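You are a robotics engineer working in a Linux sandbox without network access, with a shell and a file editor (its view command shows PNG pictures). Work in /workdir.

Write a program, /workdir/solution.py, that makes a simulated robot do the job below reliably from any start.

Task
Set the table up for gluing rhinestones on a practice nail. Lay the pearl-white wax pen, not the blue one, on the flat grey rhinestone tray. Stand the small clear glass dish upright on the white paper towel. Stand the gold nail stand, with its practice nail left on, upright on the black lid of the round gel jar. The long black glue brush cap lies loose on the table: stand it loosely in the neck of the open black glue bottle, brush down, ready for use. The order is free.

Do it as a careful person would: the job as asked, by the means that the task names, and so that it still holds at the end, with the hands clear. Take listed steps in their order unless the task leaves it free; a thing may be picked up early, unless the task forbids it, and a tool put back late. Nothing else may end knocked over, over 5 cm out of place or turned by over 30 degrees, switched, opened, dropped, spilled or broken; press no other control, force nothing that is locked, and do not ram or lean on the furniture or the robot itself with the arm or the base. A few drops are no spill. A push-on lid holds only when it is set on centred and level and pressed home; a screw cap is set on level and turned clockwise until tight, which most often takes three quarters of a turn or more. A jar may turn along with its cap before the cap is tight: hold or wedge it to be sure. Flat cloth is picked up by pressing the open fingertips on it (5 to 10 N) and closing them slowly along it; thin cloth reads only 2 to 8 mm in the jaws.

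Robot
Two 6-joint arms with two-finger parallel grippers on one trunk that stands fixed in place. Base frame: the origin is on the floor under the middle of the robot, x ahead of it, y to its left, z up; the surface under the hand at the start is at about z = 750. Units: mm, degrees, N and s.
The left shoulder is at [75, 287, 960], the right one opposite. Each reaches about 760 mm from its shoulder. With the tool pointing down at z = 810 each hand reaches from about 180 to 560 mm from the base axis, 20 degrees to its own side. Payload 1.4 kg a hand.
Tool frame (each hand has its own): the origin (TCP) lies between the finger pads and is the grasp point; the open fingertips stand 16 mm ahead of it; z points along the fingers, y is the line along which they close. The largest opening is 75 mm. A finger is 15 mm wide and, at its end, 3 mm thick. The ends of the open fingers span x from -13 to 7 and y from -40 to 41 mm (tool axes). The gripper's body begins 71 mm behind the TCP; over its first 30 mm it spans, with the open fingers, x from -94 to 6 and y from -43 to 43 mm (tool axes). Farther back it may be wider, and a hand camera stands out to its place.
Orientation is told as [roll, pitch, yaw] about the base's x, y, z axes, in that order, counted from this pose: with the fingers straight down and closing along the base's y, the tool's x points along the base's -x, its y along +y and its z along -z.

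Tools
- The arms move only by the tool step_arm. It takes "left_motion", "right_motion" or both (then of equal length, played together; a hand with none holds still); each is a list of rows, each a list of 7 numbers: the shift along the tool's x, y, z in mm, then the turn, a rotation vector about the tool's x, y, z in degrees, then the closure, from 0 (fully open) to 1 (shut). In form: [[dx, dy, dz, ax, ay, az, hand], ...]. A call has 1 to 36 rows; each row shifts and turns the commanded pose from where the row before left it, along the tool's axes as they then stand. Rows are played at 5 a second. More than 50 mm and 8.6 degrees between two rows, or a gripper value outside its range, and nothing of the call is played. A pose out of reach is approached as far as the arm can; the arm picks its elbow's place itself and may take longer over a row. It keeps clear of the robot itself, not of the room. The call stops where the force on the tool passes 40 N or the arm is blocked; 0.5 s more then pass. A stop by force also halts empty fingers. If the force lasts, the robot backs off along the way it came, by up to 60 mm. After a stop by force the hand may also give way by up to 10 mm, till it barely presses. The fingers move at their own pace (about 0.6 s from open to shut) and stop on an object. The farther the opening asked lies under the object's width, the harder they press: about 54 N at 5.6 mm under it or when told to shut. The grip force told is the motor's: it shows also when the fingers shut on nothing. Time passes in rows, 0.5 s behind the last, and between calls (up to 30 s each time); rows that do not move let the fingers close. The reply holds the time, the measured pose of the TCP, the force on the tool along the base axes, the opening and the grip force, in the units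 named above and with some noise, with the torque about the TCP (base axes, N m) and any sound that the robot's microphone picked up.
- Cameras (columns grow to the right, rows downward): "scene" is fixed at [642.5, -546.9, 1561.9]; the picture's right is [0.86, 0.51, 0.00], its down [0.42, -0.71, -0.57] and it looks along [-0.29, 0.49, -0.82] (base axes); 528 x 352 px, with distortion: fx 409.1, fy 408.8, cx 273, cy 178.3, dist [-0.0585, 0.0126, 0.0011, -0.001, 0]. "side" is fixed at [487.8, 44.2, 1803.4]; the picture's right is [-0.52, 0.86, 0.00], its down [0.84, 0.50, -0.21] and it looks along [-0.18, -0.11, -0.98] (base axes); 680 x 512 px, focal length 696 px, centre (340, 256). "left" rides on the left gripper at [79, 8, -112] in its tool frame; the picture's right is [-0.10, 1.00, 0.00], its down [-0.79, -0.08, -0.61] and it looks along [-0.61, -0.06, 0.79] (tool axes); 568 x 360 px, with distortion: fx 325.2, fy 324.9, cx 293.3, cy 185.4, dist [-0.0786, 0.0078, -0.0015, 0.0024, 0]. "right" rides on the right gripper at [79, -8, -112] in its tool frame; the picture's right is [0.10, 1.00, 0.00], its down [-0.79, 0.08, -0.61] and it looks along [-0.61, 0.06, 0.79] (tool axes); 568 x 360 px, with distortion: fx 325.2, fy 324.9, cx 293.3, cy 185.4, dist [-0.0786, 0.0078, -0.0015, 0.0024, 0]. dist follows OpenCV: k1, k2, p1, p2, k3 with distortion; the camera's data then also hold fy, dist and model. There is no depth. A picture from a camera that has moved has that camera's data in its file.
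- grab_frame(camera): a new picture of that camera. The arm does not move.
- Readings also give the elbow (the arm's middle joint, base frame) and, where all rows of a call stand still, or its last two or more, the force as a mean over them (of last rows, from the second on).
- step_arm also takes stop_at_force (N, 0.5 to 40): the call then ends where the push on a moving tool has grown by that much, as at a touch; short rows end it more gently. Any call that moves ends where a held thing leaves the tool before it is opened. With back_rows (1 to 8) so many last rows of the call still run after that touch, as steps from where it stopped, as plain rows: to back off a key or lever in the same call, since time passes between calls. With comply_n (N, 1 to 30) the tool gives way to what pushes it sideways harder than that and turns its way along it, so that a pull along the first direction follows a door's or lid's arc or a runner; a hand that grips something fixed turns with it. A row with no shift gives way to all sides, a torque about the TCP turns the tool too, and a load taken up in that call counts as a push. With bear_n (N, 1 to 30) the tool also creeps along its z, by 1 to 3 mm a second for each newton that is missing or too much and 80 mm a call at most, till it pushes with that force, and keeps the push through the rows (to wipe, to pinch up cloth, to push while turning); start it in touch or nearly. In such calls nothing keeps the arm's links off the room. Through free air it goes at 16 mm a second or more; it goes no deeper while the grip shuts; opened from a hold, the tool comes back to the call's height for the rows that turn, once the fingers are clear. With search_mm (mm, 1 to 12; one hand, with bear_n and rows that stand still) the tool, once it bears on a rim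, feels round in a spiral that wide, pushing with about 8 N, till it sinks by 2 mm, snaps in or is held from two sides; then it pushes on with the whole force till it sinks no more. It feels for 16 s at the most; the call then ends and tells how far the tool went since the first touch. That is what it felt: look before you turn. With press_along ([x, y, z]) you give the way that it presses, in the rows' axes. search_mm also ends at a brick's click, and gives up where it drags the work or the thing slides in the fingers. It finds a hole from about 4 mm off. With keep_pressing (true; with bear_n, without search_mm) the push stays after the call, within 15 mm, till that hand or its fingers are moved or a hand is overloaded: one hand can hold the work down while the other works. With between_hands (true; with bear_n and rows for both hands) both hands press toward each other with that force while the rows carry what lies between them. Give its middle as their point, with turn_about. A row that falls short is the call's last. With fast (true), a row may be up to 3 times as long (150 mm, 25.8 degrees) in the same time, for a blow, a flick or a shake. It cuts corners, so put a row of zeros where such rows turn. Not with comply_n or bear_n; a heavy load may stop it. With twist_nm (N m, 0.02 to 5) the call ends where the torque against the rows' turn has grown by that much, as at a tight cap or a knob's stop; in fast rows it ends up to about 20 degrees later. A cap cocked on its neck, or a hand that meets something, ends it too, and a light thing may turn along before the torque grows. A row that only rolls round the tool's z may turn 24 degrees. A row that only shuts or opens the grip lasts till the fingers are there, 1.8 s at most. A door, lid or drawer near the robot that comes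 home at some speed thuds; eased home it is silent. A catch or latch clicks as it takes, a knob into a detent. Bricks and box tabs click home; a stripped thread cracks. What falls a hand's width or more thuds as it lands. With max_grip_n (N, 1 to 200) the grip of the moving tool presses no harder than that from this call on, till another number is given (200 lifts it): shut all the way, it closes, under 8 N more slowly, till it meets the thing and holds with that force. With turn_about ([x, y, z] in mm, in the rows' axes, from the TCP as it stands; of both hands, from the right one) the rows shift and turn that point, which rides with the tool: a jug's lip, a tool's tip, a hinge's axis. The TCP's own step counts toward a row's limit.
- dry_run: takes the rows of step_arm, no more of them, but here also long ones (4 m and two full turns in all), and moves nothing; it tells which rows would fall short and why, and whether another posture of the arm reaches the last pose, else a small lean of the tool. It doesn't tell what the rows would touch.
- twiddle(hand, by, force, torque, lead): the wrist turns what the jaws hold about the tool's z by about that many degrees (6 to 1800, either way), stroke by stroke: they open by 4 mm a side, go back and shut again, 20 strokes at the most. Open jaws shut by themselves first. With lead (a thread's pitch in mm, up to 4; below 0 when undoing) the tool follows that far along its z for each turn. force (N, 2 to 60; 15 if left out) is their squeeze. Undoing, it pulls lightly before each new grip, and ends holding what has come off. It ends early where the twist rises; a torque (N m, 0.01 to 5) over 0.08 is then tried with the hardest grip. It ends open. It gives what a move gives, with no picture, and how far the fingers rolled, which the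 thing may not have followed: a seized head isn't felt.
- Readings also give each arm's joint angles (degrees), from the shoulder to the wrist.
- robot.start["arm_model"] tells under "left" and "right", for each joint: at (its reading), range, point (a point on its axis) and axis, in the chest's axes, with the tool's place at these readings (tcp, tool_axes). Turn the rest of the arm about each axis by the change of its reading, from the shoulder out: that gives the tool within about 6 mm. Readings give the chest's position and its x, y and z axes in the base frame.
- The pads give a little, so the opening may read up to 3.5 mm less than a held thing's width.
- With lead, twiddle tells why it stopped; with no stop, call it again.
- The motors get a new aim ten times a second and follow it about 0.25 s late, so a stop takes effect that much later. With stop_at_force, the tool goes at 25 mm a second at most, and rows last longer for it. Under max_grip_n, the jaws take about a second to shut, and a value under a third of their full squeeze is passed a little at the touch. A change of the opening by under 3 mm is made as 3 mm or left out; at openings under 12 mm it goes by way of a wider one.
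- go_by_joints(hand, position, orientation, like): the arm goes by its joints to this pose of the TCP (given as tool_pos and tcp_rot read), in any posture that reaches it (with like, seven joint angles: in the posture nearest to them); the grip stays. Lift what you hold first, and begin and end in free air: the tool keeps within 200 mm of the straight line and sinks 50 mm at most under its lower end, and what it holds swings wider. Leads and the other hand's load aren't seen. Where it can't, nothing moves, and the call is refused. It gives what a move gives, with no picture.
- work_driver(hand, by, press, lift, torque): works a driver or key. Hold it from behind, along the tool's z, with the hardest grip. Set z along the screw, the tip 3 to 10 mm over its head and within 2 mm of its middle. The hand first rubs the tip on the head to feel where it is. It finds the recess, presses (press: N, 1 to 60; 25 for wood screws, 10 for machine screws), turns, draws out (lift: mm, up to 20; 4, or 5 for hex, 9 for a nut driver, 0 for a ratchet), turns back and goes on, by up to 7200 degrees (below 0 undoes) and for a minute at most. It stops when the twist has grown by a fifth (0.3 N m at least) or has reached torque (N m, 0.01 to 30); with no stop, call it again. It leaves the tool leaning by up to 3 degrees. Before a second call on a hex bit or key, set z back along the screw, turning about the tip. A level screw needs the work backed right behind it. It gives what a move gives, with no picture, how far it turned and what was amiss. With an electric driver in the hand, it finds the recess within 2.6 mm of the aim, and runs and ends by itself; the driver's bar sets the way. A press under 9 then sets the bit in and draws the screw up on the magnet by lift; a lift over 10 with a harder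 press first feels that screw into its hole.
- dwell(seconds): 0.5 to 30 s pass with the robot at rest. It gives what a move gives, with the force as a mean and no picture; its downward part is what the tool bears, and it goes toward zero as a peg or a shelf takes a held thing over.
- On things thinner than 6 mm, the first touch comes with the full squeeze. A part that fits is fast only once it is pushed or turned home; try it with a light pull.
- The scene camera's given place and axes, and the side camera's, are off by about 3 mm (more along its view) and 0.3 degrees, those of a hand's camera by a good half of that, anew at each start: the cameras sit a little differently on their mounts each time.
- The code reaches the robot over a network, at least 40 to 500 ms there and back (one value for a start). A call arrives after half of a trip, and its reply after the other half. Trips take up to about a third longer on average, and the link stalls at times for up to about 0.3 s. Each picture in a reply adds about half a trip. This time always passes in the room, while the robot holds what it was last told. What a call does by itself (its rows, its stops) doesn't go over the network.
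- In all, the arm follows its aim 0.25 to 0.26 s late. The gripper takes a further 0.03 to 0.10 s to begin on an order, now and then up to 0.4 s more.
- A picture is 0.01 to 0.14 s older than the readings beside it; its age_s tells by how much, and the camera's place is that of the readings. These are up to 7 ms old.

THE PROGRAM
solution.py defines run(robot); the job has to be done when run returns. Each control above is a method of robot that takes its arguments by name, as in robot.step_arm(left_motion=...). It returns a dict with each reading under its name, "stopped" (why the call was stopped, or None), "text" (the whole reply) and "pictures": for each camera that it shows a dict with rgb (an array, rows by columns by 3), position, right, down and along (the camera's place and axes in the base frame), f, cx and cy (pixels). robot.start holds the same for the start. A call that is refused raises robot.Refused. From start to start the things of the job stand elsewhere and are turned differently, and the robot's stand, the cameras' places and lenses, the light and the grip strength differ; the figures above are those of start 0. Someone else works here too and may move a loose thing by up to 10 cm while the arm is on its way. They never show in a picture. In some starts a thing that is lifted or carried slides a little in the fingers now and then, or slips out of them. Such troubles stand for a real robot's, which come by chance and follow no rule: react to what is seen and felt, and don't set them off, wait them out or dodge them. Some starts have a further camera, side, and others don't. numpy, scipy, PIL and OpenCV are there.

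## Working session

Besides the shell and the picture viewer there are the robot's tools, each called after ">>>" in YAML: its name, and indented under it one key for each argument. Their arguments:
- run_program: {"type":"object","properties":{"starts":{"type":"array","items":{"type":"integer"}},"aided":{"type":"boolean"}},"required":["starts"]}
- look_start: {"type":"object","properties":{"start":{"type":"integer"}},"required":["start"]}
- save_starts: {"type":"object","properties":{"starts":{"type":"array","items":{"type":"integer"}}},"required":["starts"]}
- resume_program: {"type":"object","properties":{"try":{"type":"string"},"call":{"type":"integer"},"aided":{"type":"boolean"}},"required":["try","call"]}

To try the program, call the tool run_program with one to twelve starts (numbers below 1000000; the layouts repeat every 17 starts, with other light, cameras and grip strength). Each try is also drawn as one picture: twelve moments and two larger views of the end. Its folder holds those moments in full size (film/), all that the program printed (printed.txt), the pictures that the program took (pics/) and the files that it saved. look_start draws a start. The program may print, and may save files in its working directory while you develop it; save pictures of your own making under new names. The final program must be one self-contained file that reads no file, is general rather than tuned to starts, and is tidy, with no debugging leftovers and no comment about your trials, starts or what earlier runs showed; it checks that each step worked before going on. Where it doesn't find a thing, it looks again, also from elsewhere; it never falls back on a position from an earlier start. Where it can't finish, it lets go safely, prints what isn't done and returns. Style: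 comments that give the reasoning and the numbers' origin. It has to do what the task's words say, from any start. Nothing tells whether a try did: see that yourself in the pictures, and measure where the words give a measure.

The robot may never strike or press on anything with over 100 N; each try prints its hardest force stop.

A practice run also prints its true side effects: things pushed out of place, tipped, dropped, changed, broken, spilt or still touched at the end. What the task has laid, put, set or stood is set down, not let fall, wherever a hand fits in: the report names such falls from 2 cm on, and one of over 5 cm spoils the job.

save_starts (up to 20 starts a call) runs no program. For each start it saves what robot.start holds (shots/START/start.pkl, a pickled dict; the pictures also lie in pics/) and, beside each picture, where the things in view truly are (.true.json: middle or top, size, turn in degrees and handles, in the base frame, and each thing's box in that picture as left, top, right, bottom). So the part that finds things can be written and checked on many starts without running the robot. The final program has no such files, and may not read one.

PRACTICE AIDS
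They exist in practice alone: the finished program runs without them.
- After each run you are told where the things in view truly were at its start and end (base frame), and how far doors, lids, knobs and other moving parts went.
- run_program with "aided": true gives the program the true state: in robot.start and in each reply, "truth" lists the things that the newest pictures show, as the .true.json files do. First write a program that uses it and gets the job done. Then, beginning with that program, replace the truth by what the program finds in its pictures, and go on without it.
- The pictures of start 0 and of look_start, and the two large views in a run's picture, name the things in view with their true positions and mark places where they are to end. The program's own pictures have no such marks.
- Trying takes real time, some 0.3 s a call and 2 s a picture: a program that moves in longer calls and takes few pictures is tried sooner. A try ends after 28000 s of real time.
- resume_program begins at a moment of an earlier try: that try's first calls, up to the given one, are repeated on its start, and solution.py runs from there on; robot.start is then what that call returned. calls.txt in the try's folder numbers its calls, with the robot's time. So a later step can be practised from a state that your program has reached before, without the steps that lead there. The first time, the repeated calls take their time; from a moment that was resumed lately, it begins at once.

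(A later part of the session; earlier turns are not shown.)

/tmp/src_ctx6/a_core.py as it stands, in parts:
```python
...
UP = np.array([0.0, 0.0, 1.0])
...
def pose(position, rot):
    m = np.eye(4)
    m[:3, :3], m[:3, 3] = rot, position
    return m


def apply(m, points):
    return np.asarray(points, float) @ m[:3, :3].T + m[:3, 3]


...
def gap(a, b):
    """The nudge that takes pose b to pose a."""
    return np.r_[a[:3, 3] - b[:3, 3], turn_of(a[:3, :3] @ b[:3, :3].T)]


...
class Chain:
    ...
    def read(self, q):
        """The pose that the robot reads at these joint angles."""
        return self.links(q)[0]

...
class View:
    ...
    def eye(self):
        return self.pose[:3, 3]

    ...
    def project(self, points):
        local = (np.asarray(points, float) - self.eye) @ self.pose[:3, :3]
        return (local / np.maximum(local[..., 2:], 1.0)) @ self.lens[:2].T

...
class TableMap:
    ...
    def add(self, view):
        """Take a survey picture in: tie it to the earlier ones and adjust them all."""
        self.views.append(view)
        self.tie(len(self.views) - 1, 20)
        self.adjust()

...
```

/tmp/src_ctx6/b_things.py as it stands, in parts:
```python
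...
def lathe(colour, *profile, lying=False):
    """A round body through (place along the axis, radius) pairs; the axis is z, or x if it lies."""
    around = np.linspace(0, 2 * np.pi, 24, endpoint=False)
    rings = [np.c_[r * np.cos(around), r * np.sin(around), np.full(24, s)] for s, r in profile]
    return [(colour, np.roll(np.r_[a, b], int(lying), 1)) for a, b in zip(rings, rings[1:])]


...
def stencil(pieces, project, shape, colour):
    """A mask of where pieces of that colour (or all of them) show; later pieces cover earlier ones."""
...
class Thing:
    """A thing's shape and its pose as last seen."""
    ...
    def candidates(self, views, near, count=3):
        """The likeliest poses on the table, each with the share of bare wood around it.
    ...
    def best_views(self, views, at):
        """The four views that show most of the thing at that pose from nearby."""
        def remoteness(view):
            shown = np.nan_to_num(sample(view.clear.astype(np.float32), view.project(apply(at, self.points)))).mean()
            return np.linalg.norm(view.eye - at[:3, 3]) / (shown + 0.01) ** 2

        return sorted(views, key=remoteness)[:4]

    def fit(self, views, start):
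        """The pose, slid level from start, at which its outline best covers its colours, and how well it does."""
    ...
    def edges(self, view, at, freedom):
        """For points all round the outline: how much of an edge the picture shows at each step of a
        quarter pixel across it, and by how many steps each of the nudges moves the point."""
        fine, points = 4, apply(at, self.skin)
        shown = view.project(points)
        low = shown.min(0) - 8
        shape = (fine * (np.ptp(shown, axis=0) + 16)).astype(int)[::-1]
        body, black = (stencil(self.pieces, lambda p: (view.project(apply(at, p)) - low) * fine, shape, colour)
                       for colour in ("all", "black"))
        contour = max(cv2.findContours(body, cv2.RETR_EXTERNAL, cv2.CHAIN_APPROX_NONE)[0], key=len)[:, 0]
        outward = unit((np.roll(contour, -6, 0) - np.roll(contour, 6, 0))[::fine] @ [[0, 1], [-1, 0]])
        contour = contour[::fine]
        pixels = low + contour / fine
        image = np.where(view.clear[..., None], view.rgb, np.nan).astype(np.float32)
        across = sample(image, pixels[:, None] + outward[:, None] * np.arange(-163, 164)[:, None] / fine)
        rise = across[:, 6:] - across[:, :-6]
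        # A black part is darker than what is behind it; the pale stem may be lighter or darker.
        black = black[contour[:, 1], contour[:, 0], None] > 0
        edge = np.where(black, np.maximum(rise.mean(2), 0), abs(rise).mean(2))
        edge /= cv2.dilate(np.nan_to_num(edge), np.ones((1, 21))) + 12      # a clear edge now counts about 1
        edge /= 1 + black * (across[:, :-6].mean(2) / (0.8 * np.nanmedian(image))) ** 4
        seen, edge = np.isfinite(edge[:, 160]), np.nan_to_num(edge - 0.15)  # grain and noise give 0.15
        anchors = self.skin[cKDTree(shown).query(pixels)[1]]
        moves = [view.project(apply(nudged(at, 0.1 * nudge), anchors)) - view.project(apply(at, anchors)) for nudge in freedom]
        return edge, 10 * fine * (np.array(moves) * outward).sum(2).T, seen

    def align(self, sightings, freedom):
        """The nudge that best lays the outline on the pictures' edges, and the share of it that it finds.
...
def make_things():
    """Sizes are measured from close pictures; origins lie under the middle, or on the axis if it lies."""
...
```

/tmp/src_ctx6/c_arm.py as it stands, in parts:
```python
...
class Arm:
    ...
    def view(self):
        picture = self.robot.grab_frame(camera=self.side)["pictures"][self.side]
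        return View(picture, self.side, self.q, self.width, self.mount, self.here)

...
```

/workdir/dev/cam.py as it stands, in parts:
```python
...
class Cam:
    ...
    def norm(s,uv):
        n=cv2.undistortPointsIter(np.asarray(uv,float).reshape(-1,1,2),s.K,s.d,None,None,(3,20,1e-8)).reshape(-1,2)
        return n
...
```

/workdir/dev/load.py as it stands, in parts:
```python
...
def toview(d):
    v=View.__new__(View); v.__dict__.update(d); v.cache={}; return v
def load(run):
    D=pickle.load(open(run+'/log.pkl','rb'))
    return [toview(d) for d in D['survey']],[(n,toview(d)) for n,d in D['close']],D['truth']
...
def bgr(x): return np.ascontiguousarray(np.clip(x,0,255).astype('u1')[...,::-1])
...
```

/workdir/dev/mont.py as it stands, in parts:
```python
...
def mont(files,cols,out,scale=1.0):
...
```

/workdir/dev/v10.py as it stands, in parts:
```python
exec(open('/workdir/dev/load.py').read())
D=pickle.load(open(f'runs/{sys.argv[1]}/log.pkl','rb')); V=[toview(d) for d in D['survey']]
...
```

View /workdir/v/a.png

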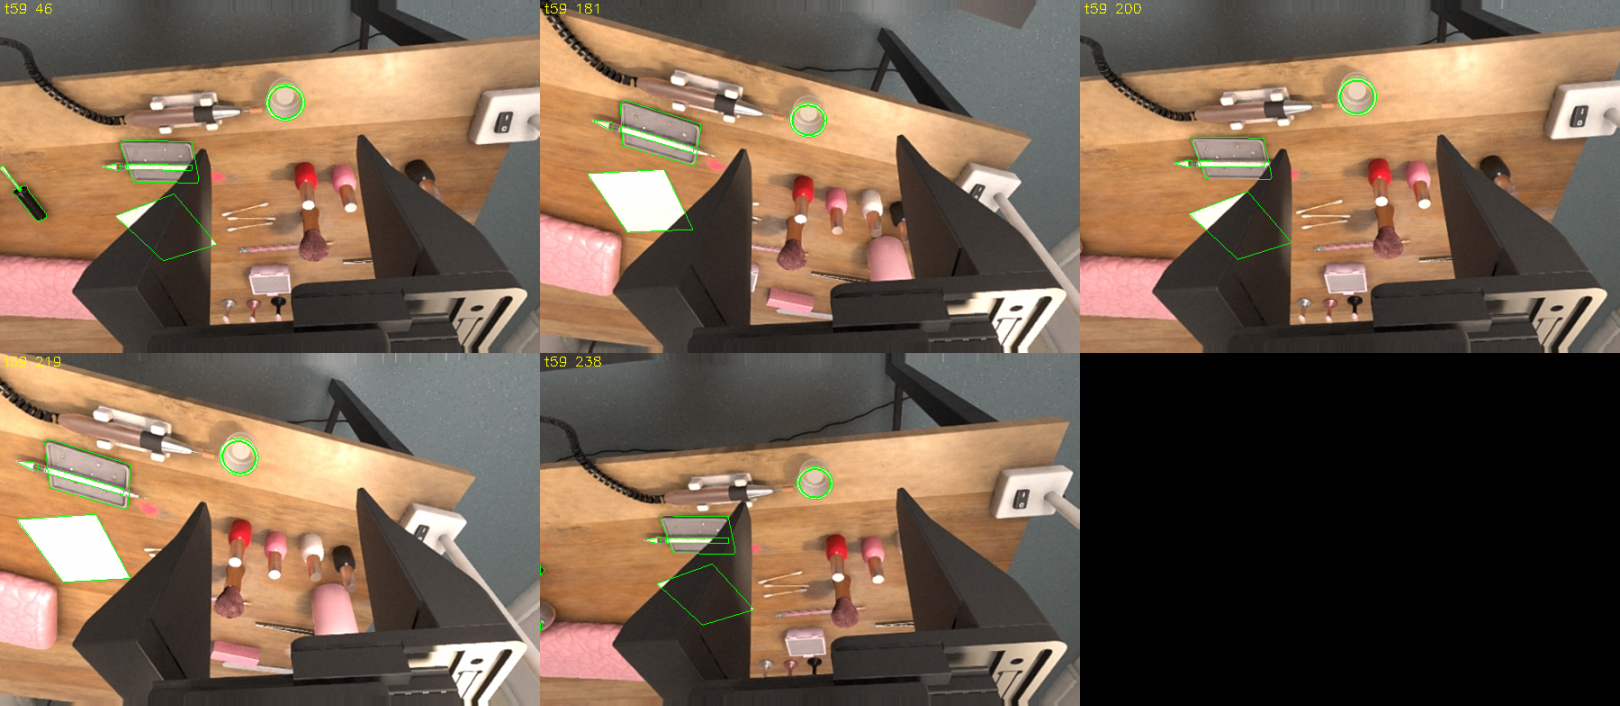

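View /workdir/v/b.png

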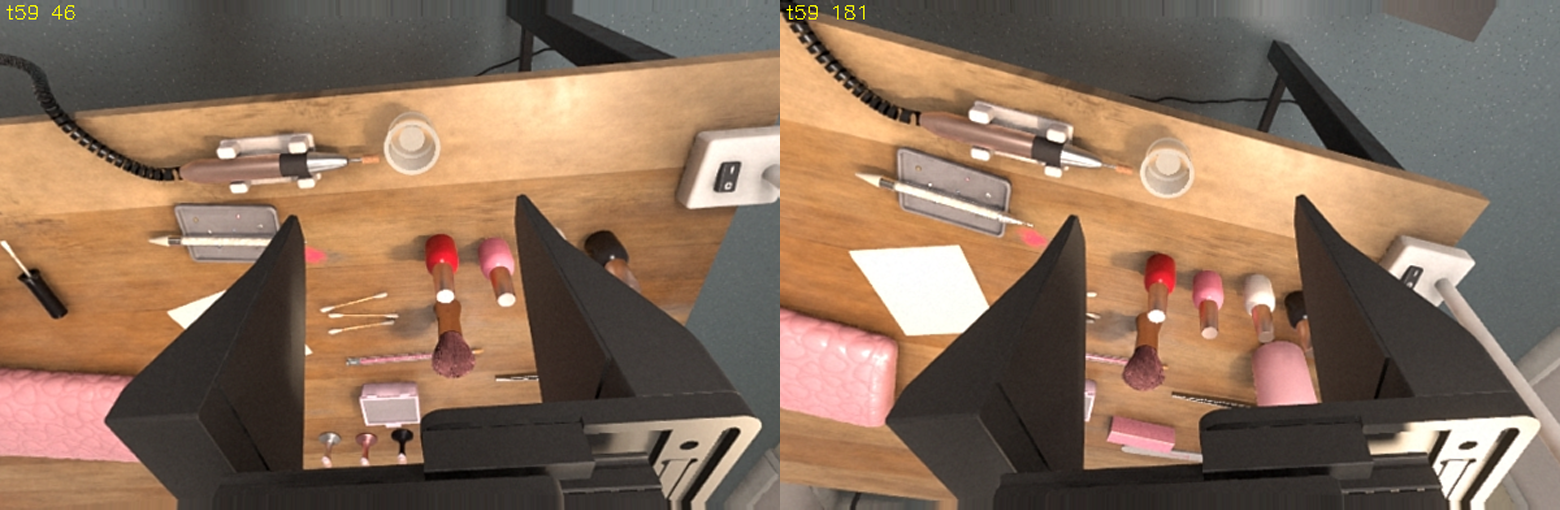

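```bash
cd /workdir && cat dev/t_ver2.py; cat dev/mont.py; ls -d runs/01[678]*; du -sh runs; nproc; free -g
```

```text
exec(open('/workdir/dev/off.py').read())
def rough(t,s,views):
    a=[];b=[]
    for v in views:
        g=np.log(v.rgb.astype(np.float32).mean(2)+6); e=abs(cv2.GaussianBlur(g,(0,0),1.2)-cv2.GaussianBlur(g,(0,0),3))
        m=stencil(t.pieces,lambda p:v.project(apply(t.pose,p)),g.shape,'all'); w=cv2.erode(stencil(s.pieces,lambda p:v.project(apply(s.pose,p)),g.shape,'all')*v.clear,np.ones((21,21)))
        a.append(e[(m>0)&(w>0)]); b.append(e[(cv2.dilate(m,np.ones((15,15)))==0)&(w>0)])
    return np.concatenate(a).mean()/np.concatenate(b).mean(), np.concatenate(a).mean()*100
for s in (34,35,36,37,39):
    job,D=replay(f'016_start{s}'); T=job.things
    pos=[toview(d) for d in D['snaps'][D['first_scan']:]]; neg=[toview(d) for d in D['survey']]
    t=T['dish']; print(s,end=' ')
    for V in (pos,neg):
        v=nearest(t,V,t.pose); n,q=t.align([(w,t.pose) for w in v],3*np.eye(6)[:2]); print(n[:2],f'{q:.2f}',np.round(rough(t,T['towel'],v),1),end=' / ')
    t=T['cap']
    for V in (pos,neg):
        t.colours=['black']; v=nearest(t,V,t.pose); f,q=t.fit(v,t.pose,np.eye(6)[[0,1,3,4]]); print(gap(f,t.pose)[[0,1,3,4]],f'{q:.2f}',end=' / ')
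    print()
import sys,cv2,numpy as np
def mont(files,cols,out,scale=1.0):
    ims=[cv2.imread(f) if isinstance(f,str) else f for f in files]
    ims=[cv2.resize(i,None,fx=scale,fy=scale,interpolation=cv2.INTER_AREA if scale<1 else cv2.INTER_CUBIC) for i in ims]
    h=max(i.shape[0] for i in ims); w=max(i.shape[1] for i in ims)
    rows=(len(ims)+cols-1)//cols
    M=np.zeros((rows*h,cols*w,3),np.uint8)
    for k,i in enumerate(ims):
        M[k//cols*h:k//cols*h+i.shape[0],k%cols*w:k%cols*w+i.shape[1]]=i
    cv2.imwrite(out,M)
if __name__=='__main__':
    mont(sys.argv[4:],int(sys.argv[2]),sys.argv[1],float(sys.argv[3]))
runs/016_start34
runs/016_start35
runs/016_start36
runs/016_start37
runs/016_start38
runs/016_start39
runs/017_start40
runs/017_start41
runs/017_start42
runs/017_start43
runs/017_start44
runs/017_start45
runs/017_start46
runs/017_start47
runs/017_start48
runs/017_start49
runs/017_start50
runs/017_start55
runs/018_start56
runs/018_start57
runs/018_start58
runs/018_start59
runs/018_start60
runs/018_start61
runs/018_start62
7.5G	runs
2
               total        used        free      shared  buff/cache   available
Mem:               3           0           3           0           0           3
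Swap:              0           0           0
```

```bash
cd /workdir && cat > dev/mk_dish.py <<'EOF'
# dataset of dish sightings: kind -> list of (run, pose, [views])
exec(open('/workdir/dev/load.py').read())
TH={t.name:t for t in make_things()}; t=TH['dish']; out=[]
def lite(v): return {k:x for k,x in vars(v).items() if k!='cache'}
for run in sorted(glob.glob('runs/01[678]_start*'),key=lambda r:int(r.split('start')[1])):
    D=pickle.load(open(run+'/log.pkl','rb')); S=D['snaps']; sv=[toview(d) for d in D['survey']]
    p0=S[0]['poses']['dish']; tw=S[-1]['poses']['towel']; r=run.split('start')[1]
    if tw is None or p0 is None: continue
    out.append(('table_survey',r,p0,[lite(v) for v in t.best_views(sv,p0)],None))
    on=pose(tw[:3,3]+1.5*UP,np.eye(3))
    out.append(('bare_towel',r,on,[lite(v) for v in t.best_views(sv,on)],tw))
    def tr(d): 
        x=d['truth'].get('dappen dish'); return np.array(x.get('middle') or x.get('top'))
    def tt(d):
        x=d['truth'].get('paper towel'); return np.array(x.get('middle') or x.get('top'))
    n=0
    for i,d in enumerate(S):
        v=toview(d); p=d['poses']['dish']
        if any(a[2] for a in d['arms'].values()): continue
        rel=np.linalg.inv(v.tool)@p
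        if abs(rel[1,3])<8 and abs(rel[0,3])<20 and 0<rel[2,3]<110 and np.linalg.norm(tr(d)[:2]-p[:2,3])<15:
            k='towel_close' if np.linalg.norm((p-tw)[:2,3])<20 else 'table_close'
            out.append((k,f'{r}/{i}',p,[lite(v)],tw))
    last=[toview(d) for d in S[-18:]]
    if np.linalg.norm((tr(S[-1])-tt(S[-1]))[:2])<20:
        out.append(('towel_scan',r,on,[lite(v) for v in t.best_views(last,on)],tw))
        out.append(('bare_table',r,p0,[lite(v) for v in t.best_views(last,p0)],None))
    del D,S
pickle.dump(out,open('/tmp/dish.pkl','wb'))
from collections import Counter; print(Counter(o[0] for o in out))
EOF
python dev/mk_dish.py && cat > dev/v12.py <<'EOF'
exec(open('/workdir/dev/load.py').read())
O=pickle.load(open('/tmp/dish.pkl','rb')); ims=[]
for k,r,p,V,tw in O:
    if k!=sys.argv[1]: continue
    for d in V[:int(sys.argv[2])]:
        v=toview(d); c=v.project(p[:3,3]+14*UP); s=np.linalg.norm(v.eye-p[:3,3])/v.lens[0,0]*2.3; lo=c-75/s
        im=bgr(cv2.warpAffine(v.rgb,np.array([[s,0,-lo[0]*s],[0,s,-lo[1]*s]]),(150,150),flags=cv2.INTER_CUBIC)); cv2.putText(im,r,(2,12),0,0.45,(255,0,0)); ims.append(im)
mont(ims[:60],10,sys.argv[3])
EOF
python dev/v12.py towel_scan 2 v/a.png; python dev/v12.py table_survey 2 v/b.png
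```

```text
Traceback (most recent call last):
  File "/workdir/dev/mk_dish.py", line 21, in <module>
    if abs(rel[1,3])<8 and abs(rel[0,3])<20 and 0<rel[2,3]<110 and np.linalg.norm(tr(d)[:2]-p[:2,3])<15:
                                                                                  ~~~~~^^^^
IndexError: too many indices for array: array is 0-dimensional, but 1 were indexed
python3.13: can't open file '/workdir/dev/v12.py': [Errno 2] No such file or directory
python3.13: can't open file '/workdir/dev/v12.py': [Errno 2] No such file or directory
```

```bash
cd /workdir && python - <<'EOF'
import pickle
D=pickle.load(open('runs/018_start61/log.pkl','rb')); print(D['snaps'][5]['truth']['dappen dish']); print(D['snaps'][5]['truth']['paper towel'])
EOF
```

```text
{'name': 'dappen dish', 'centre': [344.0, 399.0, 764.0], 'size': [43.0, 41.0, 28.0], 'yaw': -7.0, 'tilt': 0, 'foot_top_z': [750.0, 778.0]}
{'name': 'paper towel', 'centre': [519.0, 161.0, 751.0], 'corners': [[442.0, 193.0, 750.0], [478.0, 88.0, 750.0], [591.0, 127.0, 750.0], [556.0, 231.0, 750.0]], 'top_z': 752.0, 'own_corners': [[556.0, 231.0, 750.0], [556.0, 231.0, 751.0], [591.0, 127.0, 751.0], [591.0, 127.0, 750.0]], 'lies_open': 0.53}
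```

```bash
cd /workdir && sed -i "s/x.get('middle') or x.get('top')/x['centre']/" dev/mk_dish.py && python dev/mk_dish.py; cat > dev/v12.py <<'EOF'
exec(open('/workdir/dev/load.py').read())
O=pickle.load(open('/tmp/dish.pkl','rb')); ims=[]
for k,r,p,V,tw in O:
    if k!=sys.argv[1]: continue
    for d in V[:int(sys.argv[2])]:
        v=toview(d); c=v.project(p[:3,3]+14*UP); s=np.linalg.norm(v.eye-p[:3,3])/v.lens[0,0]*2.3; lo=c-75/s
        im=bgr(cv2.warpAffine(v.rgb,np.array([[s,0,-lo[0]*s],[0,s,-lo[1]*s]]),(150,150),flags=cv2.INTER_CUBIC)); cv2.putText(im,r,(2,12),0,0.45,(255,0,0)); ims.append(im)
mont(ims[:60],10,sys.argv[3])
EOF
python dev/v12.py towel_scan 2 v/a.png; python dev/v12.py table_survey 2 v/b.png
```

```text
Counter({'table_close': 90, 'towel_close': 30, 'table_survey': 24, 'bare_towel': 24, 'towel_scan': 24, 'bare_table': 24})
```

View /workdir/v/a.png

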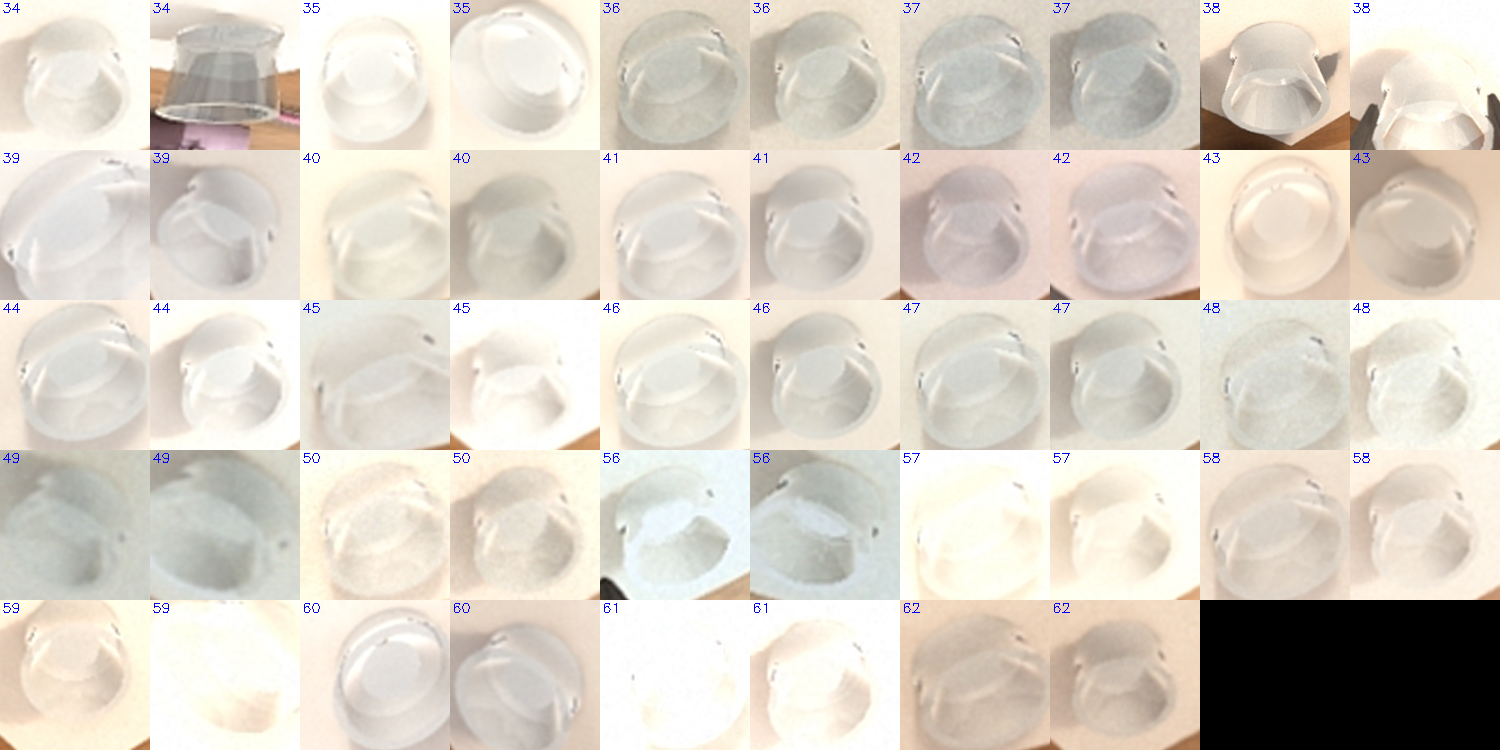

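View /workdir/v/b.png

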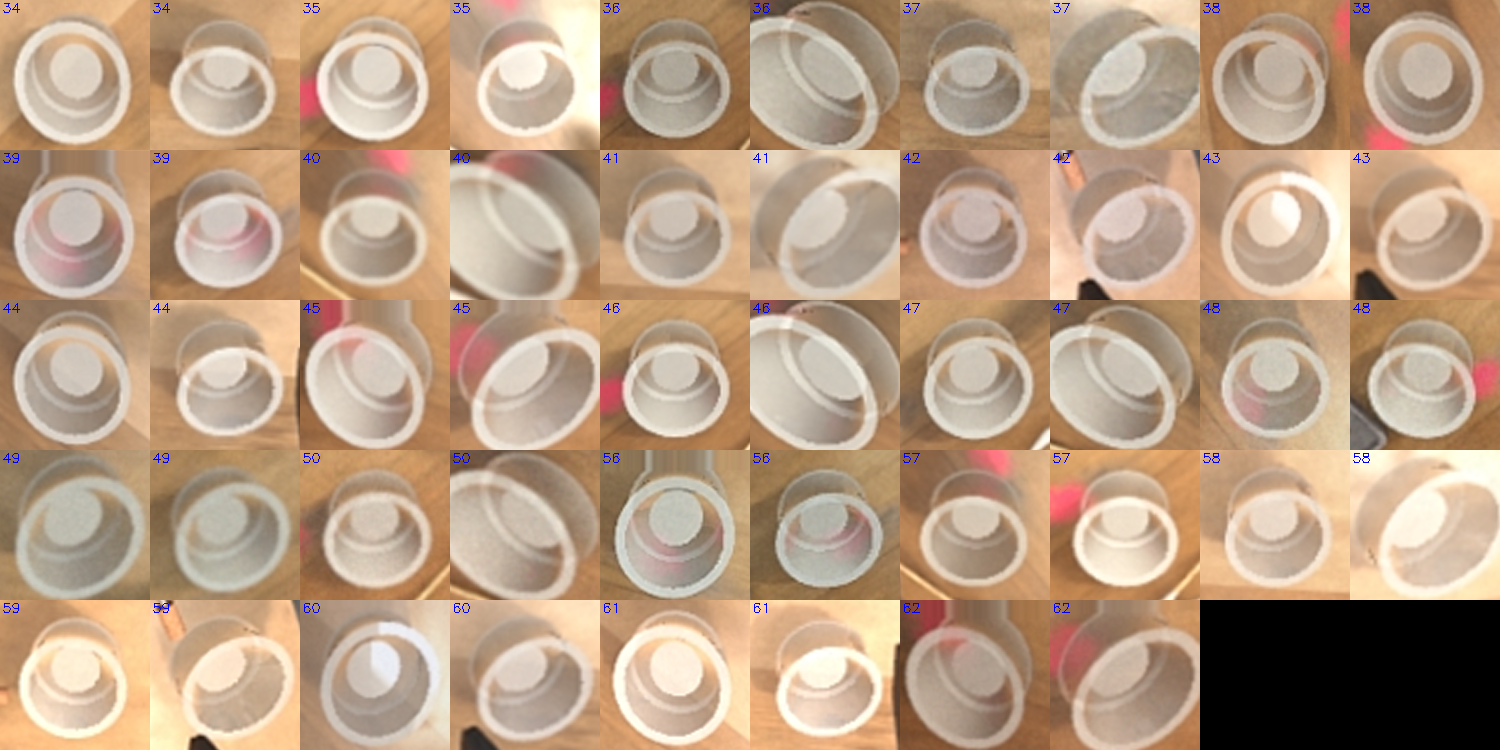

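```bash
cd /workdir && cat > dev/t_dish.py <<'EOF'
exec(open('/workdir/dev/load.py').read())
def note(*a): pass
O=pickle.load(open('/tmp/dish.pkl','rb')); TH={t.name:t for t in make_things()}; t=TH['dish']; s=TH['towel']
rim=Thing('rim',lathe(None,(27,20.8),(28,20.8)),[27],0)
for kind in sys.argv[1:]:
  rows=[]
  for k,r,p,V,tw in O:
    if k!=kind: continue
    V=[toview(d) for d in V]
    f,q=t.fit(V,p); n,qa=t.align([(v,p) for v in V],3*np.eye(6)[:2]); n2,qr=rim.align([(v,p) for v in V],3*np.eye(6)[:2])
    rows.append((q,qa,qr,np.linalg.norm(gap(f,p)[:2]),np.linalg.norm(gap(f,p)[:2]-n[:2]),np.linalg.norm(gap(f,p)[:2]-n2[:2]),r))
  rows.sort(); A=np.array([x[:6] for x in rows]); print(kind,'min',A.min(0),'med',np.median(A,0),'max',A.max(0))
  for x in rows[:12] if 'bare' not in kind else []: print('   ',np.array(x[:6]),x[6])
EOF
python dev/t_dish.py table_close table_survey bare_table
```

```text
table_close min [ 0.00  0.31  0.29  0.00  0.03  0.02] med [ 0.58  0.44  0.54  0.21  0.19  0.16] max [ 0.80  0.57  0.60  0.82  0.52  0.54]
    [ 0.00  0.37  0.31  0.40  0.24  0.41] 59/180
    [ 0.00  0.38  0.32  0.43  0.33  0.51] 59/256
    [ 0.00  0.38  0.29  0.37  0.24  0.54] 59/237
    [ 0.00  0.38  0.33  0.22  0.24  0.44] 59/45
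    [ 0.09  0.38  0.31  0.45  0.17  0.34] 59/218
    [ 0.15  0.39  0.32  0.37  0.21  0.42] 59/199
    [ 0.24  0.39  0.32  0.48  0.23  0.41] 59/275
    [ 0.26  0.40  0.32  0.48  0.26  0.50] 58/27
    [ 0.32  0.36  0.33  0.50  0.12  0.30] 42/5
    [ 0.33  0.38  0.41  0.14  0.19  0.04] 56/47
    [ 0.34  0.43  0.46  0.10  0.17  0.09] 56/46
    [ 0.38  0.52  0.58  0.02  0.34  0.32] 47/5
table_survey min [ 0.39  0.26  0.33  0.00  0.13  0.06] med [ 0.48  0.44  0.57  0.06  0.29  0.24] max [ 0.59  0.52  0.62  0.16  0.68  0.45]
    [ 0.39  0.46  0.57  0.00  0.24  0.25] 39
    [ 0.40  0.50  0.59  0.05  0.44  0.43] 45
    [ 0.41  0.50  0.57  0.16  0.32  0.19] 56
    [ 0.41  0.26  0.33  0.10  0.29  0.16] 58
    [ 0.42  0.40  0.55  0.06  0.28  0.27] 48
    [ 0.43  0.39  0.51  0.06  0.28  0.25] 49
    [ 0.44  0.30  0.46  0.00  0.14  0.14] 59
    [ 0.44  0.50  0.61  0.09  0.33  0.28] 47
    [ 0.45  0.47  0.57  0.05  0.45  0.45] 62
    [ 0.46  0.49  0.59  0.15  0.31  0.25] 40
    [ 0.46  0.43  0.55  0.00  0.27  0.28] 35
    [ 0.48  0.50  0.61  0.07  0.13  0.15] 57Traceback (most recent call last):
  File "/workdir/dev/t_dish.py", line 10, in <module>
    f,q=t.fit(V,p); n,qa=t.align([(v,p) for v in V],3*np.eye(6)[:2]); n2,qr=rim.align([(v,p) for v in V],3*np.eye(6)[:2])
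                         ~~~~~~~^^^^^^^^^^^^^^^^^^^^^^^^^^^^^^^^^^^^
  File "src/b_things.py", line 206, in align
    edge, moves, seen = map(np.concatenate, zip(*(self.edges(view, at, freedom) for view, at in sightings)))
                                            ~~~^^^^^^^^^^^^^^^^^^^^^^^^^^^^^^^^^^^^^^^^^^^^^^^^^^^^^^^^^^^^
  File "src/b_things.py", line 206, in <genexpr>
    edge, moves, seen = map(np.concatenate, zip(*(self.edges(view, at, freedom) for view, at in sightings)))
                                                  ~~~~~~~~~~^^^^^^^^^^^^^^^^^^^
  File "src/b_things.py", line 181, in edges
    body, black = (stencil(self.pieces, lambda p: (view.project(apply(at, p)) - low) * fine, shape, colour)
    ^^^^^^^^^^^
  File "src/b_things.py", line 181, in <genexpr>
    body, black = (stencil(self.pieces, lambda p: (view.project(apply(at, p)) - low) * fine, shape, colour)
                   ~~~~~~~^^^^^^^^^^^^^^^^^^^^^^^^^^^^^^^^^^^^^^^^^^^^^^^^^^^^^^^^^^^^^^^^^^^^^^^^^^^^^^^^^
  File "src/b_things.py", line 62, in stencil
    mask = np.zeros(shape, np.uint8)
numpy._core._exceptions._ArrayMemoryError: Unable to allocate 5.49 GiB for an array with shape (147924, 39832) and data type uint8
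```

```bash
cd /workdir && python - <<'EOF'
s=open('src/b_things.py').read()
old='''        fine, points = 4, apply(at, self.skin)
        shown = view.project(points)
        low = shown.min(0) - 8
'''
new='''        fine, shown = 4, view.project(apply(at, self.skin))
        shown = np.clip(shown, -50, np.add(view.clear.shape[::-1], 50))
        low = shown.min(0) - 8
'''
assert old in s; s=s.replace(old,new)
old='''        contour = max(cv2.findContours(body, cv2.RETR_EXTERNAL, cv2.CHAIN_APPROX_NONE)[0], key=len)[:, 0]
'''
new='''        body[0, 0] = 1      # so that there is a contour even where the thing is out of sight
        contour = max(cv2.findContours(body, cv2.RETR_EXTERNAL, cv2.CHAIN_APPROX_NONE)[0], key=len)[:, 0]
'''
assert old in s; s=s.replace(old,new)
open('src/b_things.py','w').write(s)
EOF
python dev/t_dish.py bare_table
cat > dev/t_dish2.py <<'EOF'
exec(open('/workdir/dev/load.py').read())
def note(*a): pass
O=pickle.load(open('/tmp/dish.pkl','rb')); TH={t.name:t for t in make_things()}; t=TH['dish']; s=TH['towel']
def rough(v,p,tw,ch):
    g=np.log(v.rgb.astype(np.float32)+6); g=g.mean(2) if ch=='m' else g.min(2)
    e=abs(cv2.GaussianBlur(g,(0,0),1.2)-cv2.GaussianBlur(g,(0,0),2.5))
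    m=stencil(t.pieces,lambda q:v.project(apply(p,q)),g.shape,'all'); w=cv2.erode(stencil(s.pieces,lambda q:v.project(apply(tw,q)),g.shape,'all')*v.clear,np.ones((17,17)))
    a,b=e[(m>0)&(w>0)],e[(cv2.dilate(m,np.ones((15,15)))==0)&(w>0)]
    return (a.mean()*1000,np.median(b)*1000) if len(a)>100 and len(b)>100 else (np.nan,np.nan)
for kind in sys.argv[1:]:
  print(kind)
  for k,r,p,V,tw in O:
    if k!=kind: continue
    V=[toview(d) for d in V]
    n,qa=t.align([(v,p) for v in V],3*np.eye(6)[:2])
    R=np.array([rough(v,p,tw,'n') for v in V]); print(f'{r:7s} {qa:5.2f}',R[:,0],R[:,1],R[:,0]/(R[:,1]+0.5))
EOF
python dev/t_dish2.py towel_scan bare_towel towel_close
```

```text
bare_table min [ 0.00 -0.03 -0.02  0.34  0.35  0.27] med [ 0.01  0.01  0.02  6.98  8.12  6.52] max [  0.53   0.44   0.55  16.13  18.22  20.58]
towel_scan
34       0.25 [  9.42  15.55   8.09  12.82] [ 1.26  2.00  1.26  1.55] [ 5.36  6.23  4.59  6.27]
35       0.20 [  8.58   9.48   7.96  11.13] [ 0.53  0.90  0.82  0.83] [ 8.32  6.77  6.01  8.36]
36       0.26 [ 10.35  12.07  10.88  11.89] [ 2.00  2.00  2.31  2.37] [ 4.14  4.83  3.87  4.14]
37       0.28 [ 10.27  12.50  10.52  12.52] [ 2.63  2.80  2.90  2.76] [ 3.28  3.78  3.10  3.84]
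38       0.20 [ 12.93   5.38  10.45  12.27] [ 1.43  0.96  1.44  1.64] [ 6.71  3.67  5.38  5.73]
39       0.22 [  8.14  11.56  12.74  16.14] [ 1.04  1.24  1.45  1.10] [  5.27   6.64   6.54  10.06]
40       0.20 [  7.27   8.54   7.79  13.52] [ 0.97  1.05  1.21  1.37] [ 4.93  5.52  4.55  7.24]
41       0.27 [  8.22   9.29   8.53  15.09] [ 0.77  0.79  1.17  1.21] [ 6.45  7.20  5.10  8.82]
42       0.28 [ 10.64   9.98   9.46  14.81] [ 1.68  1.57  1.73  2.02] [ 4.89  4.82  4.24  5.87]
43       0.27 [ 10.05  11.95  10.50  11.56] [ 0.82  1.13  0.98  0.97] [ 7.61  7.34  7.09  7.88]
44       0.27 [  9.17  11.42  10.95  15.36] [ 1.03  0.70  1.50  1.53] [ 5.98  9.52  5.46  7.56]
45       0.16 [  7.69   9.23  11.68  11.70] [ 1.14  0.73  1.46  1.61] [ 4.69  7.52  5.96  5.53]
46       0.31 [  8.83  10.32   9.73  14.77] [ 0.88  1.03  1.23  1.45] [ 6.41  6.74  5.61  7.57]
47       0.28 [  9.17  10.77  10.04  14.54] [ 1.36  1.39  1.71  1.81] [ 4.93  5.69  4.55  6.28]
48       0.22 [  7.99   9.41   9.09  14.14] [ 2.24  1.76  2.67  2.63] [ 2.91  4.16  2.87  4.51]
49       0.13 [  9.08  10.83   9.83   7.05] [ 2.15  2.31  2.12  2.03] [ 3.43  3.86  3.75  2.78]
50       0.24 [  8.72  10.39   9.53  13.91] [ 2.14  2.23  2.79  2.93] [ 3.31  3.80  2.90  4.05]
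56       0.11 [ 10.26  12.40  10.96   9.87] [ 1.80  2.32  2.36  2.00] [ 4.46  4.40  3.84  3.95]
57       0.12 [  6.46   8.93   8.64  10.69] [ 0.67  0.95  1.29  1.35] [ 5.51  6.15  4.81  5.78]
58       0.20 [  8.22   9.40   9.11  10.09] [ 1.39  1.38  1.59  1.55] [ 4.34  5.00  4.36  4.93]
59       0.10 [  8.81   6.00  10.57  13.60] [ 1.74  1.54  1.78  1.53] [ 3.93  2.94  4.63  6.69]
60       0.24 [  8.90  10.30  10.30  10.65] [ 1.22  1.41  1.66  1.68] [ 5.16  5.38  4.78  4.89]
61       0.09 [ 3.12  8.31  4.99  9.52] [ 0.81  0.96  1.02  1.00] [ 2.38  5.69  3.28  6.37]
62       0.22 [  9.48  11.26   9.23  14.01] [ 1.84  1.93  1.95  2.36] [ 4.05  4.64  3.77  4.89]
bare_towel
34      -0.05 [ 1.27  1.43  1.60  0.47] [ 1.05  1.17  1.35  0.44] [ 0.82  0.86  0.87  0.50]
35      -0.12 [ 0.78  0.44  0.79  0.70] [ 0.50  0.39  0.64  0.57] [ 0.78  0.49  0.70  0.65]
36      -0.04 [ 2.61  2.12  2.22  2.70] [ 2.23  1.85  1.79  2.29] [ 0.95  0.90  0.97  0.97]
37      -0.02 [ 3.25  2.77  2.98  3.98] [ 2.82  2.40  2.39  3.04] [ 0.98  0.96  1.03  1.12]
38      -0.04 [ 1.48  2.20  1.33  1.76] [ 1.37  1.92  1.15  1.52] [ 0.79  0.91  0.81  0.87]
39      -0.05 [ 1.07  1.06  0.99  1.08] [ 1.03  0.89  0.87  0.95] [ 0.70  0.76  0.73  0.75]
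40      -0.09 [ 1.15  1.02  1.11  1.42] [ 0.91  0.82  0.90  1.16] [ 0.82  0.77  0.79  0.85]
41      -0.10 [ 0.86  0.77  0.96  1.23] [ 0.72  0.64  0.81  1.02] [ 0.70  0.67  0.73  0.81]
42      -0.04 [ 1.66  2.41  0.85  1.81] [ 1.39  2.17  0.75  1.56] [ 0.88  0.90  0.68  0.88]
43      -0.10 [ 0.86  0.84  0.91  0.73] [ 0.72  0.69  0.78  0.67] [ 0.71  0.71  0.71  0.63]
44      -0.08 [ 1.06  1.04  1.11  1.61] [ 0.87  0.92  1.03  1.43] [ 0.77  0.73  0.73  0.84]
45      -0.02 [ 1.20  1.20  1.29  1.42] [ 1.14  0.99  1.28  1.32] [ 0.73  0.80  0.72  0.78]
46      -0.09 [ 1.09  1.00  0.96  1.34] [ 0.85  0.83  0.82  1.04] [ 0.81  0.75  0.73  0.87]
47      -0.06 [ 1.61  1.49  1.50  2.19] [ 1.28  1.21  1.32  1.65] [ 0.90  0.87  0.82  1.02]
48      -0.02 [ 2.66  2.31  2.65  3.12] [ 2.13  1.99  2.31  2.44] [ 1.01  0.93  0.94  1.06]
49      -0.03 [ 2.26  2.33  1.96  2.19] [ 1.93  1.83  1.77  1.62] [ 0.93  1.00  0.86  1.03]
50      -0.03 [ 2.40  2.32  2.90  3.81] [ 2.11  2.00  2.44  2.84] [ 0.92  0.93  0.99  1.14]
56      -0.01 [ 2.10  2.69  2.27  2.36] [ 1.90  2.19  1.83  1.92] [ 0.87  1.00  0.97  0.97]
57      -0.09 [ 1.19  1.11  1.31  1.60] [ 0.84  0.97  1.03  1.20] [ 0.89  0.76  0.86  0.94]
58      -0.07 [ 1.62  1.51  1.61  1.76] [ 1.38  1.29  1.46  1.45] [ 0.86  0.84  0.82  0.91]
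59      -0.03 [ 1.49  1.78  0.83  2.03] [ 1.09  1.76  0.81  1.49] [ 0.94  0.79  0.63  1.02]
60      -0.08 [ 1.25  1.43  1.24  1.19] [ 1.11  1.22  1.15  1.12] [ 0.78  0.83  0.75  0.73]
61      -0.08 [ 1.25  1.14  0.99  1.83] [ 0.92  0.82  0.81  1.41] [ 0.88  0.86  0.76  0.96]
62      -0.01 [ 2.09  2.02  2.28  0.93] [ 1.81  1.65  2.11  0.82] [ 0.90  0.94  0.87  0.70]
towel_close
34/10    0.29 [ 11.10] [ 1.34] [ 6.04]
34/11    0.24 [ 8.57] [ 1.21] [ 5.01]
35/10    0.31 [ 11.58] [ 0.71] [ 9.54]
35/11    0.20 [ 9.03] [ 0.64] [ 7.90]
36/10    0.27 [ 13.29] [ 2.02] [ 5.27]
36/11    0.27 [ 10.31] [ 2.21] [ 3.80]
37/10    0.23 [ 13.76] [ 2.76] [ 4.22]
37/11    0.26 [ 10.10] [ 2.66] [ 3.20]
38/10    0.33 [ 12.78] [ 1.43] [ 6.63]
38/11    0.28 [ 10.25] [ 1.44] [ 5.27]
39/10    0.29 [ 12.64] [ 1.03] [ 8.24]
39/11    0.26 [ 9.43] [ 1.07] [ 6.02]
40/9     0.26 [ 9.02] [ 1.09] [ 5.66]
41/9     0.27 [ 7.98] [ 0.77] [ 6.26]
42/9     0.35 [ 10.76] [ 1.59] [ 5.14]
43/9     0.23 [ 10.25] [ 0.89] [ 7.40]
44/9     0.28 [ 10.66] [ 1.13] [ 6.52]
45/9     0.20 [ 8.40] [ 1.18] [ 5.00]
46/9     0.30 [ 8.46] [ 0.87] [ 6.17]
47/9     0.27 [ 8.20] [ 1.32] [ 4.50]
48/9     0.26 [ 8.87] [ 2.29] [ 3.18]
49/27    0.19 [ 8.31] [ 1.89] [ 3.48]
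50/9     0.26 [ 9.58] [ 2.35] [ 3.36]
56/49    0.29 [ 9.29] [ 2.33] [ 3.28]
57/50    0.23 [ 10.16] [ 1.25] [ 5.80]
58/52    0.29 [ 10.83] [ 1.53] [ 5.34]
59/279   0.11 [ 9.59] [ 1.80] [ 4.16]
60/50    0.22 [ 10.92] [ 1.30] [ 6.05]
61/52    0.17 [ 9.86] [ 1.24] [ 5.66]
62/62    0.21 [ 9.20] [ 2.03] [ 3.64]
```

```bash
cd /workdir && cat > dev/t_dish3.py <<'EOF'
exec(open('/workdir/dev/load.py').read())
src=open('src/b_things.py').read()
def note(*a): pass
O=pickle.load(open('/tmp/dish.pkl','rb'))
for floor,ch in ((12,'abs(rise).mean(2)'),(4,'abs(rise).mean(2)'),(4,'abs(rise).max(2)'),(4,'abs(rise.mean(2))'),(2,'abs(rise.mean(2))')):
    exec(src.replace('np.ones((1, 21))) + 12',f'np.ones((1, 21))) + {floor}').replace('abs(rise).mean(2)',ch))
    t={t.name:t for t in make_things()}['dish']; print(floor,ch)
    for kind in ('towel_scan','towel_close','bare_towel')+(('bare_table',) if floor==12 else ()):
        Q=[]
        for k,r,p,V,tw in O:
            if k==kind: Q.append(t.align([(toview(d),p) for d in V],3*np.eye(6)[:2])[1])
        Q=np.sort(Q); print('  ',kind,Q[:5],np.median(Q).round(2),Q[-5:])
EOF
python dev/t_dish3.py
```

```text
12 abs(rise).mean(2)
   towel_scan [ 0.09  0.10  0.11  0.12  0.13] 0.22 [ 0.27  0.28  0.28  0.28  0.31]
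   towel_close [ 0.11  0.17  0.19  0.20  0.20] 0.26 [ 0.29  0.30  0.31  0.33  0.35]
   bare_towel [-0.12 -0.10 -0.10 -0.09 -0.09] -0.05 [-0.02 -0.02 -0.02 -0.01 -0.01]
   bare_table [-0.03 -0.01 -0.01 -0.01 -0.01] 0.01 [ 0.04  0.05  0.05  0.05  0.44]
4 abs(rise).mean(2)
   towel_scan [ 0.22  0.22  0.23  0.27  0.29] 0.4 [ 0.45  0.45  0.46  0.46  0.49]
   towel_close [ 0.27  0.34  0.35  0.36  0.37] 0.43 [ 0.47  0.47  0.48  0.48  0.52]
   bare_towel [-0.06 -0.04 -0.02 -0.01 -0.00] 0.04 [ 0.09  0.09  0.10  0.10  0.11]
4 abs(rise).max(2)
   towel_scan [ 0.26  0.27  0.30  0.34  0.34] 0.44 [ 0.50  0.50  0.51  0.52  0.54]
   towel_close [ 0.36  0.38  0.39  0.42  0.42] 0.47 [ 0.50  0.51  0.52  0.52  0.56]
   bare_towel [-0.02  0.00  0.03  0.04  0.04] 0.1 [ 0.15  0.15  0.16  0.17  0.18]
4 abs(rise.mean(2))
   towel_scan [ 0.20  0.21  0.22  0.26  0.28] 0.39 [ 0.44  0.45  0.45  0.45  0.49]
   towel_close [ 0.26  0.33  0.34  0.35  0.35] 0.41 [ 0.45  0.46  0.46  0.46  0.52]
   bare_towel [-0.07 -0.05 -0.03 -0.02 -0.02] 0.03 [ 0.08  0.08  0.09  0.09  0.10]
2 abs(rise.mean(2))
   towel_scan [ 0.26  0.26  0.30  0.34  0.35] 0.46 [ 0.53  0.53  0.53  0.53  0.56]
   towel_close [ 0.34  0.38  0.42  0.42  0.42] 0.49 [ 0.53  0.53  0.53  0.53  0.59]
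   bare_towel [-0.02  0.01  0.04  0.06  0.06] 0.11 [ 0.15  0.16  0.17  0.17  0.18]
```

```bash
cd /workdir && cat > dev/t_dish4.py <<'EOF'
exec(open('/workdir/dev/load.py').read())
def note(*a): pass
t={t.name:t for t in make_things()}['dish']
for run in sorted(glob.glob('runs/01[78]_start*'),key=lambda r:int(r.split('start')[1])):
    D=pickle.load(open(run+'/log.pkl','rb')); S=D['snaps']; print(run[-2:],end=' ')
    for V in ([toview(d) for d in D['survey']],[toview(d) for d in S[-18:]]):
        for st,free in t.candidates(V,None):
            f,q=t.fit(V,st); n,qa=t.align([(v,f) for v in t.best_views(V,f)],3*np.eye(6)[:2])
            print(f'{q:.2f}/{qa:.2f}/{free:.1f}',end='  ')
        print('|',end=' ')
    print(flush=True); del D,S,V
EOF
python dev/t_dish4.py
```

```text
40 0.46/0.49/0.8  0.18/0.13/0.7  0.31/0.21/0.5  | 0.15/0.16/0.8  0.19/0.07/1.0  0.00/0.13/0.6  | 
41 0.50/0.28/1.0  0.19/0.12/0.7  0.00/0.03/1.0  | 0.21/0.09/1.0  0.14/0.16/0.8  0.08/0.15/0.6  | 
42 0.48/0.29/1.0  0.12/0.11/0.9  0.23/0.06/1.0  | 0.13/0.14/0.9  0.19/0.07/1.0  0.11/0.03/1.0  | 
43 0.49/0.33/0.9  0.17/0.05/1.0  0.12/0.11/0.6  | 0.20/0.05/1.0  0.16/0.12/0.6  0.32/0.14/0.8  | 
44 0.57/0.41/1.0  0.28/0.14/0.7  0.14/0.08/0.9  | 0.15/0.16/0.7  0.20/0.08/1.0  0.08/0.08/0.9  | 
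45 0.41/0.50/0.9  0.17/0.09/0.9  0.35/0.25/0.5  | 0.14/0.11/0.9  0.13/0.03/1.0  0.34/0.23/0.6  | 
46 0.54/0.52/0.9  0.23/0.13/0.7  0.19/0.06/1.0  | 0.15/0.15/0.8  0.18/0.10/1.0  0.16/0.17/0.6  | 
47 0.46/0.50/1.0  0.25/0.15/0.7  0.19/0.07/1.0  | 0.16/0.17/0.7  0.21/0.09/1.0  0.09/0.10/0.9  | 
48 0.42/0.40/0.9  0.27/0.14/0.7  0.19/0.09/1.0  | 0.19/0.19/0.7  0.21/0.09/1.0  0.26/0.12/0.6  | 
49 0.43/0.39/1.0  0.11/0.04/0.8  0.00/0.09/0.6  | 0.00/0.13/0.6  0.09/0.08/1.0  0.16/0.01/0.9  | 
50 0.49/0.46/0.9  0.32/0.16/0.7  0.14/0.08/1.0  | 0.20/0.17/0.7  0.20/0.09/1.0  0.18/0.17/0.6  | 
55 0.48/0.46/0.9  0.09/0.12/0.9  0.11/0.03/1.0  | 0.48/0.43/0.9  0.19/0.16/0.9  0.17/0.06/1.0  | 
56 0.41/0.50/1.0  0.27/0.06/0.7  0.00/0.11/0.6  | 0.30/0.05/0.8  0.00/0.11/0.6  0.30/0.19/0.5  | 
57 0.48/0.50/0.9  0.23/0.14/0.7  0.26/0.21/0.5  | 0.10/0.17/0.8  0.19/0.09/1.0  0.28/0.14/0.6  | 
58 0.42/0.26/1.0  0.20/0.14/0.7  0.00/0.06/1.0  | 0.10/0.16/0.8  0.18/0.09/1.0  0.35/0.15/0.6  | 
59 0.44/0.30/1.0  0.08/0.12/0.9  0.18/0.05/1.0  | 0.17/0.13/0.9  0.19/0.07/1.0  0.29/0.16/0.6  | 
60 0.56/0.34/0.9  0.20/0.05/1.0  0.00/0.09/0.6  | 0.22/0.06/1.0  0.15/0.14/0.6  0.33/0.18/0.8  | 
61 0.55/0.43/1.0  0.26/0.15/0.7  0.29/0.22/0.5  | 0.16/0.16/0.7  0.18/0.09/1.0  0.12/0.20/0.8  | 
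62 0.44/0.47/0.9  0.20/0.09/0.9  0.24/0.08/1.0  | 0.20/0.09/0.9  0.16/0.06/0.9  0.34/0.24/0.6  | 
```

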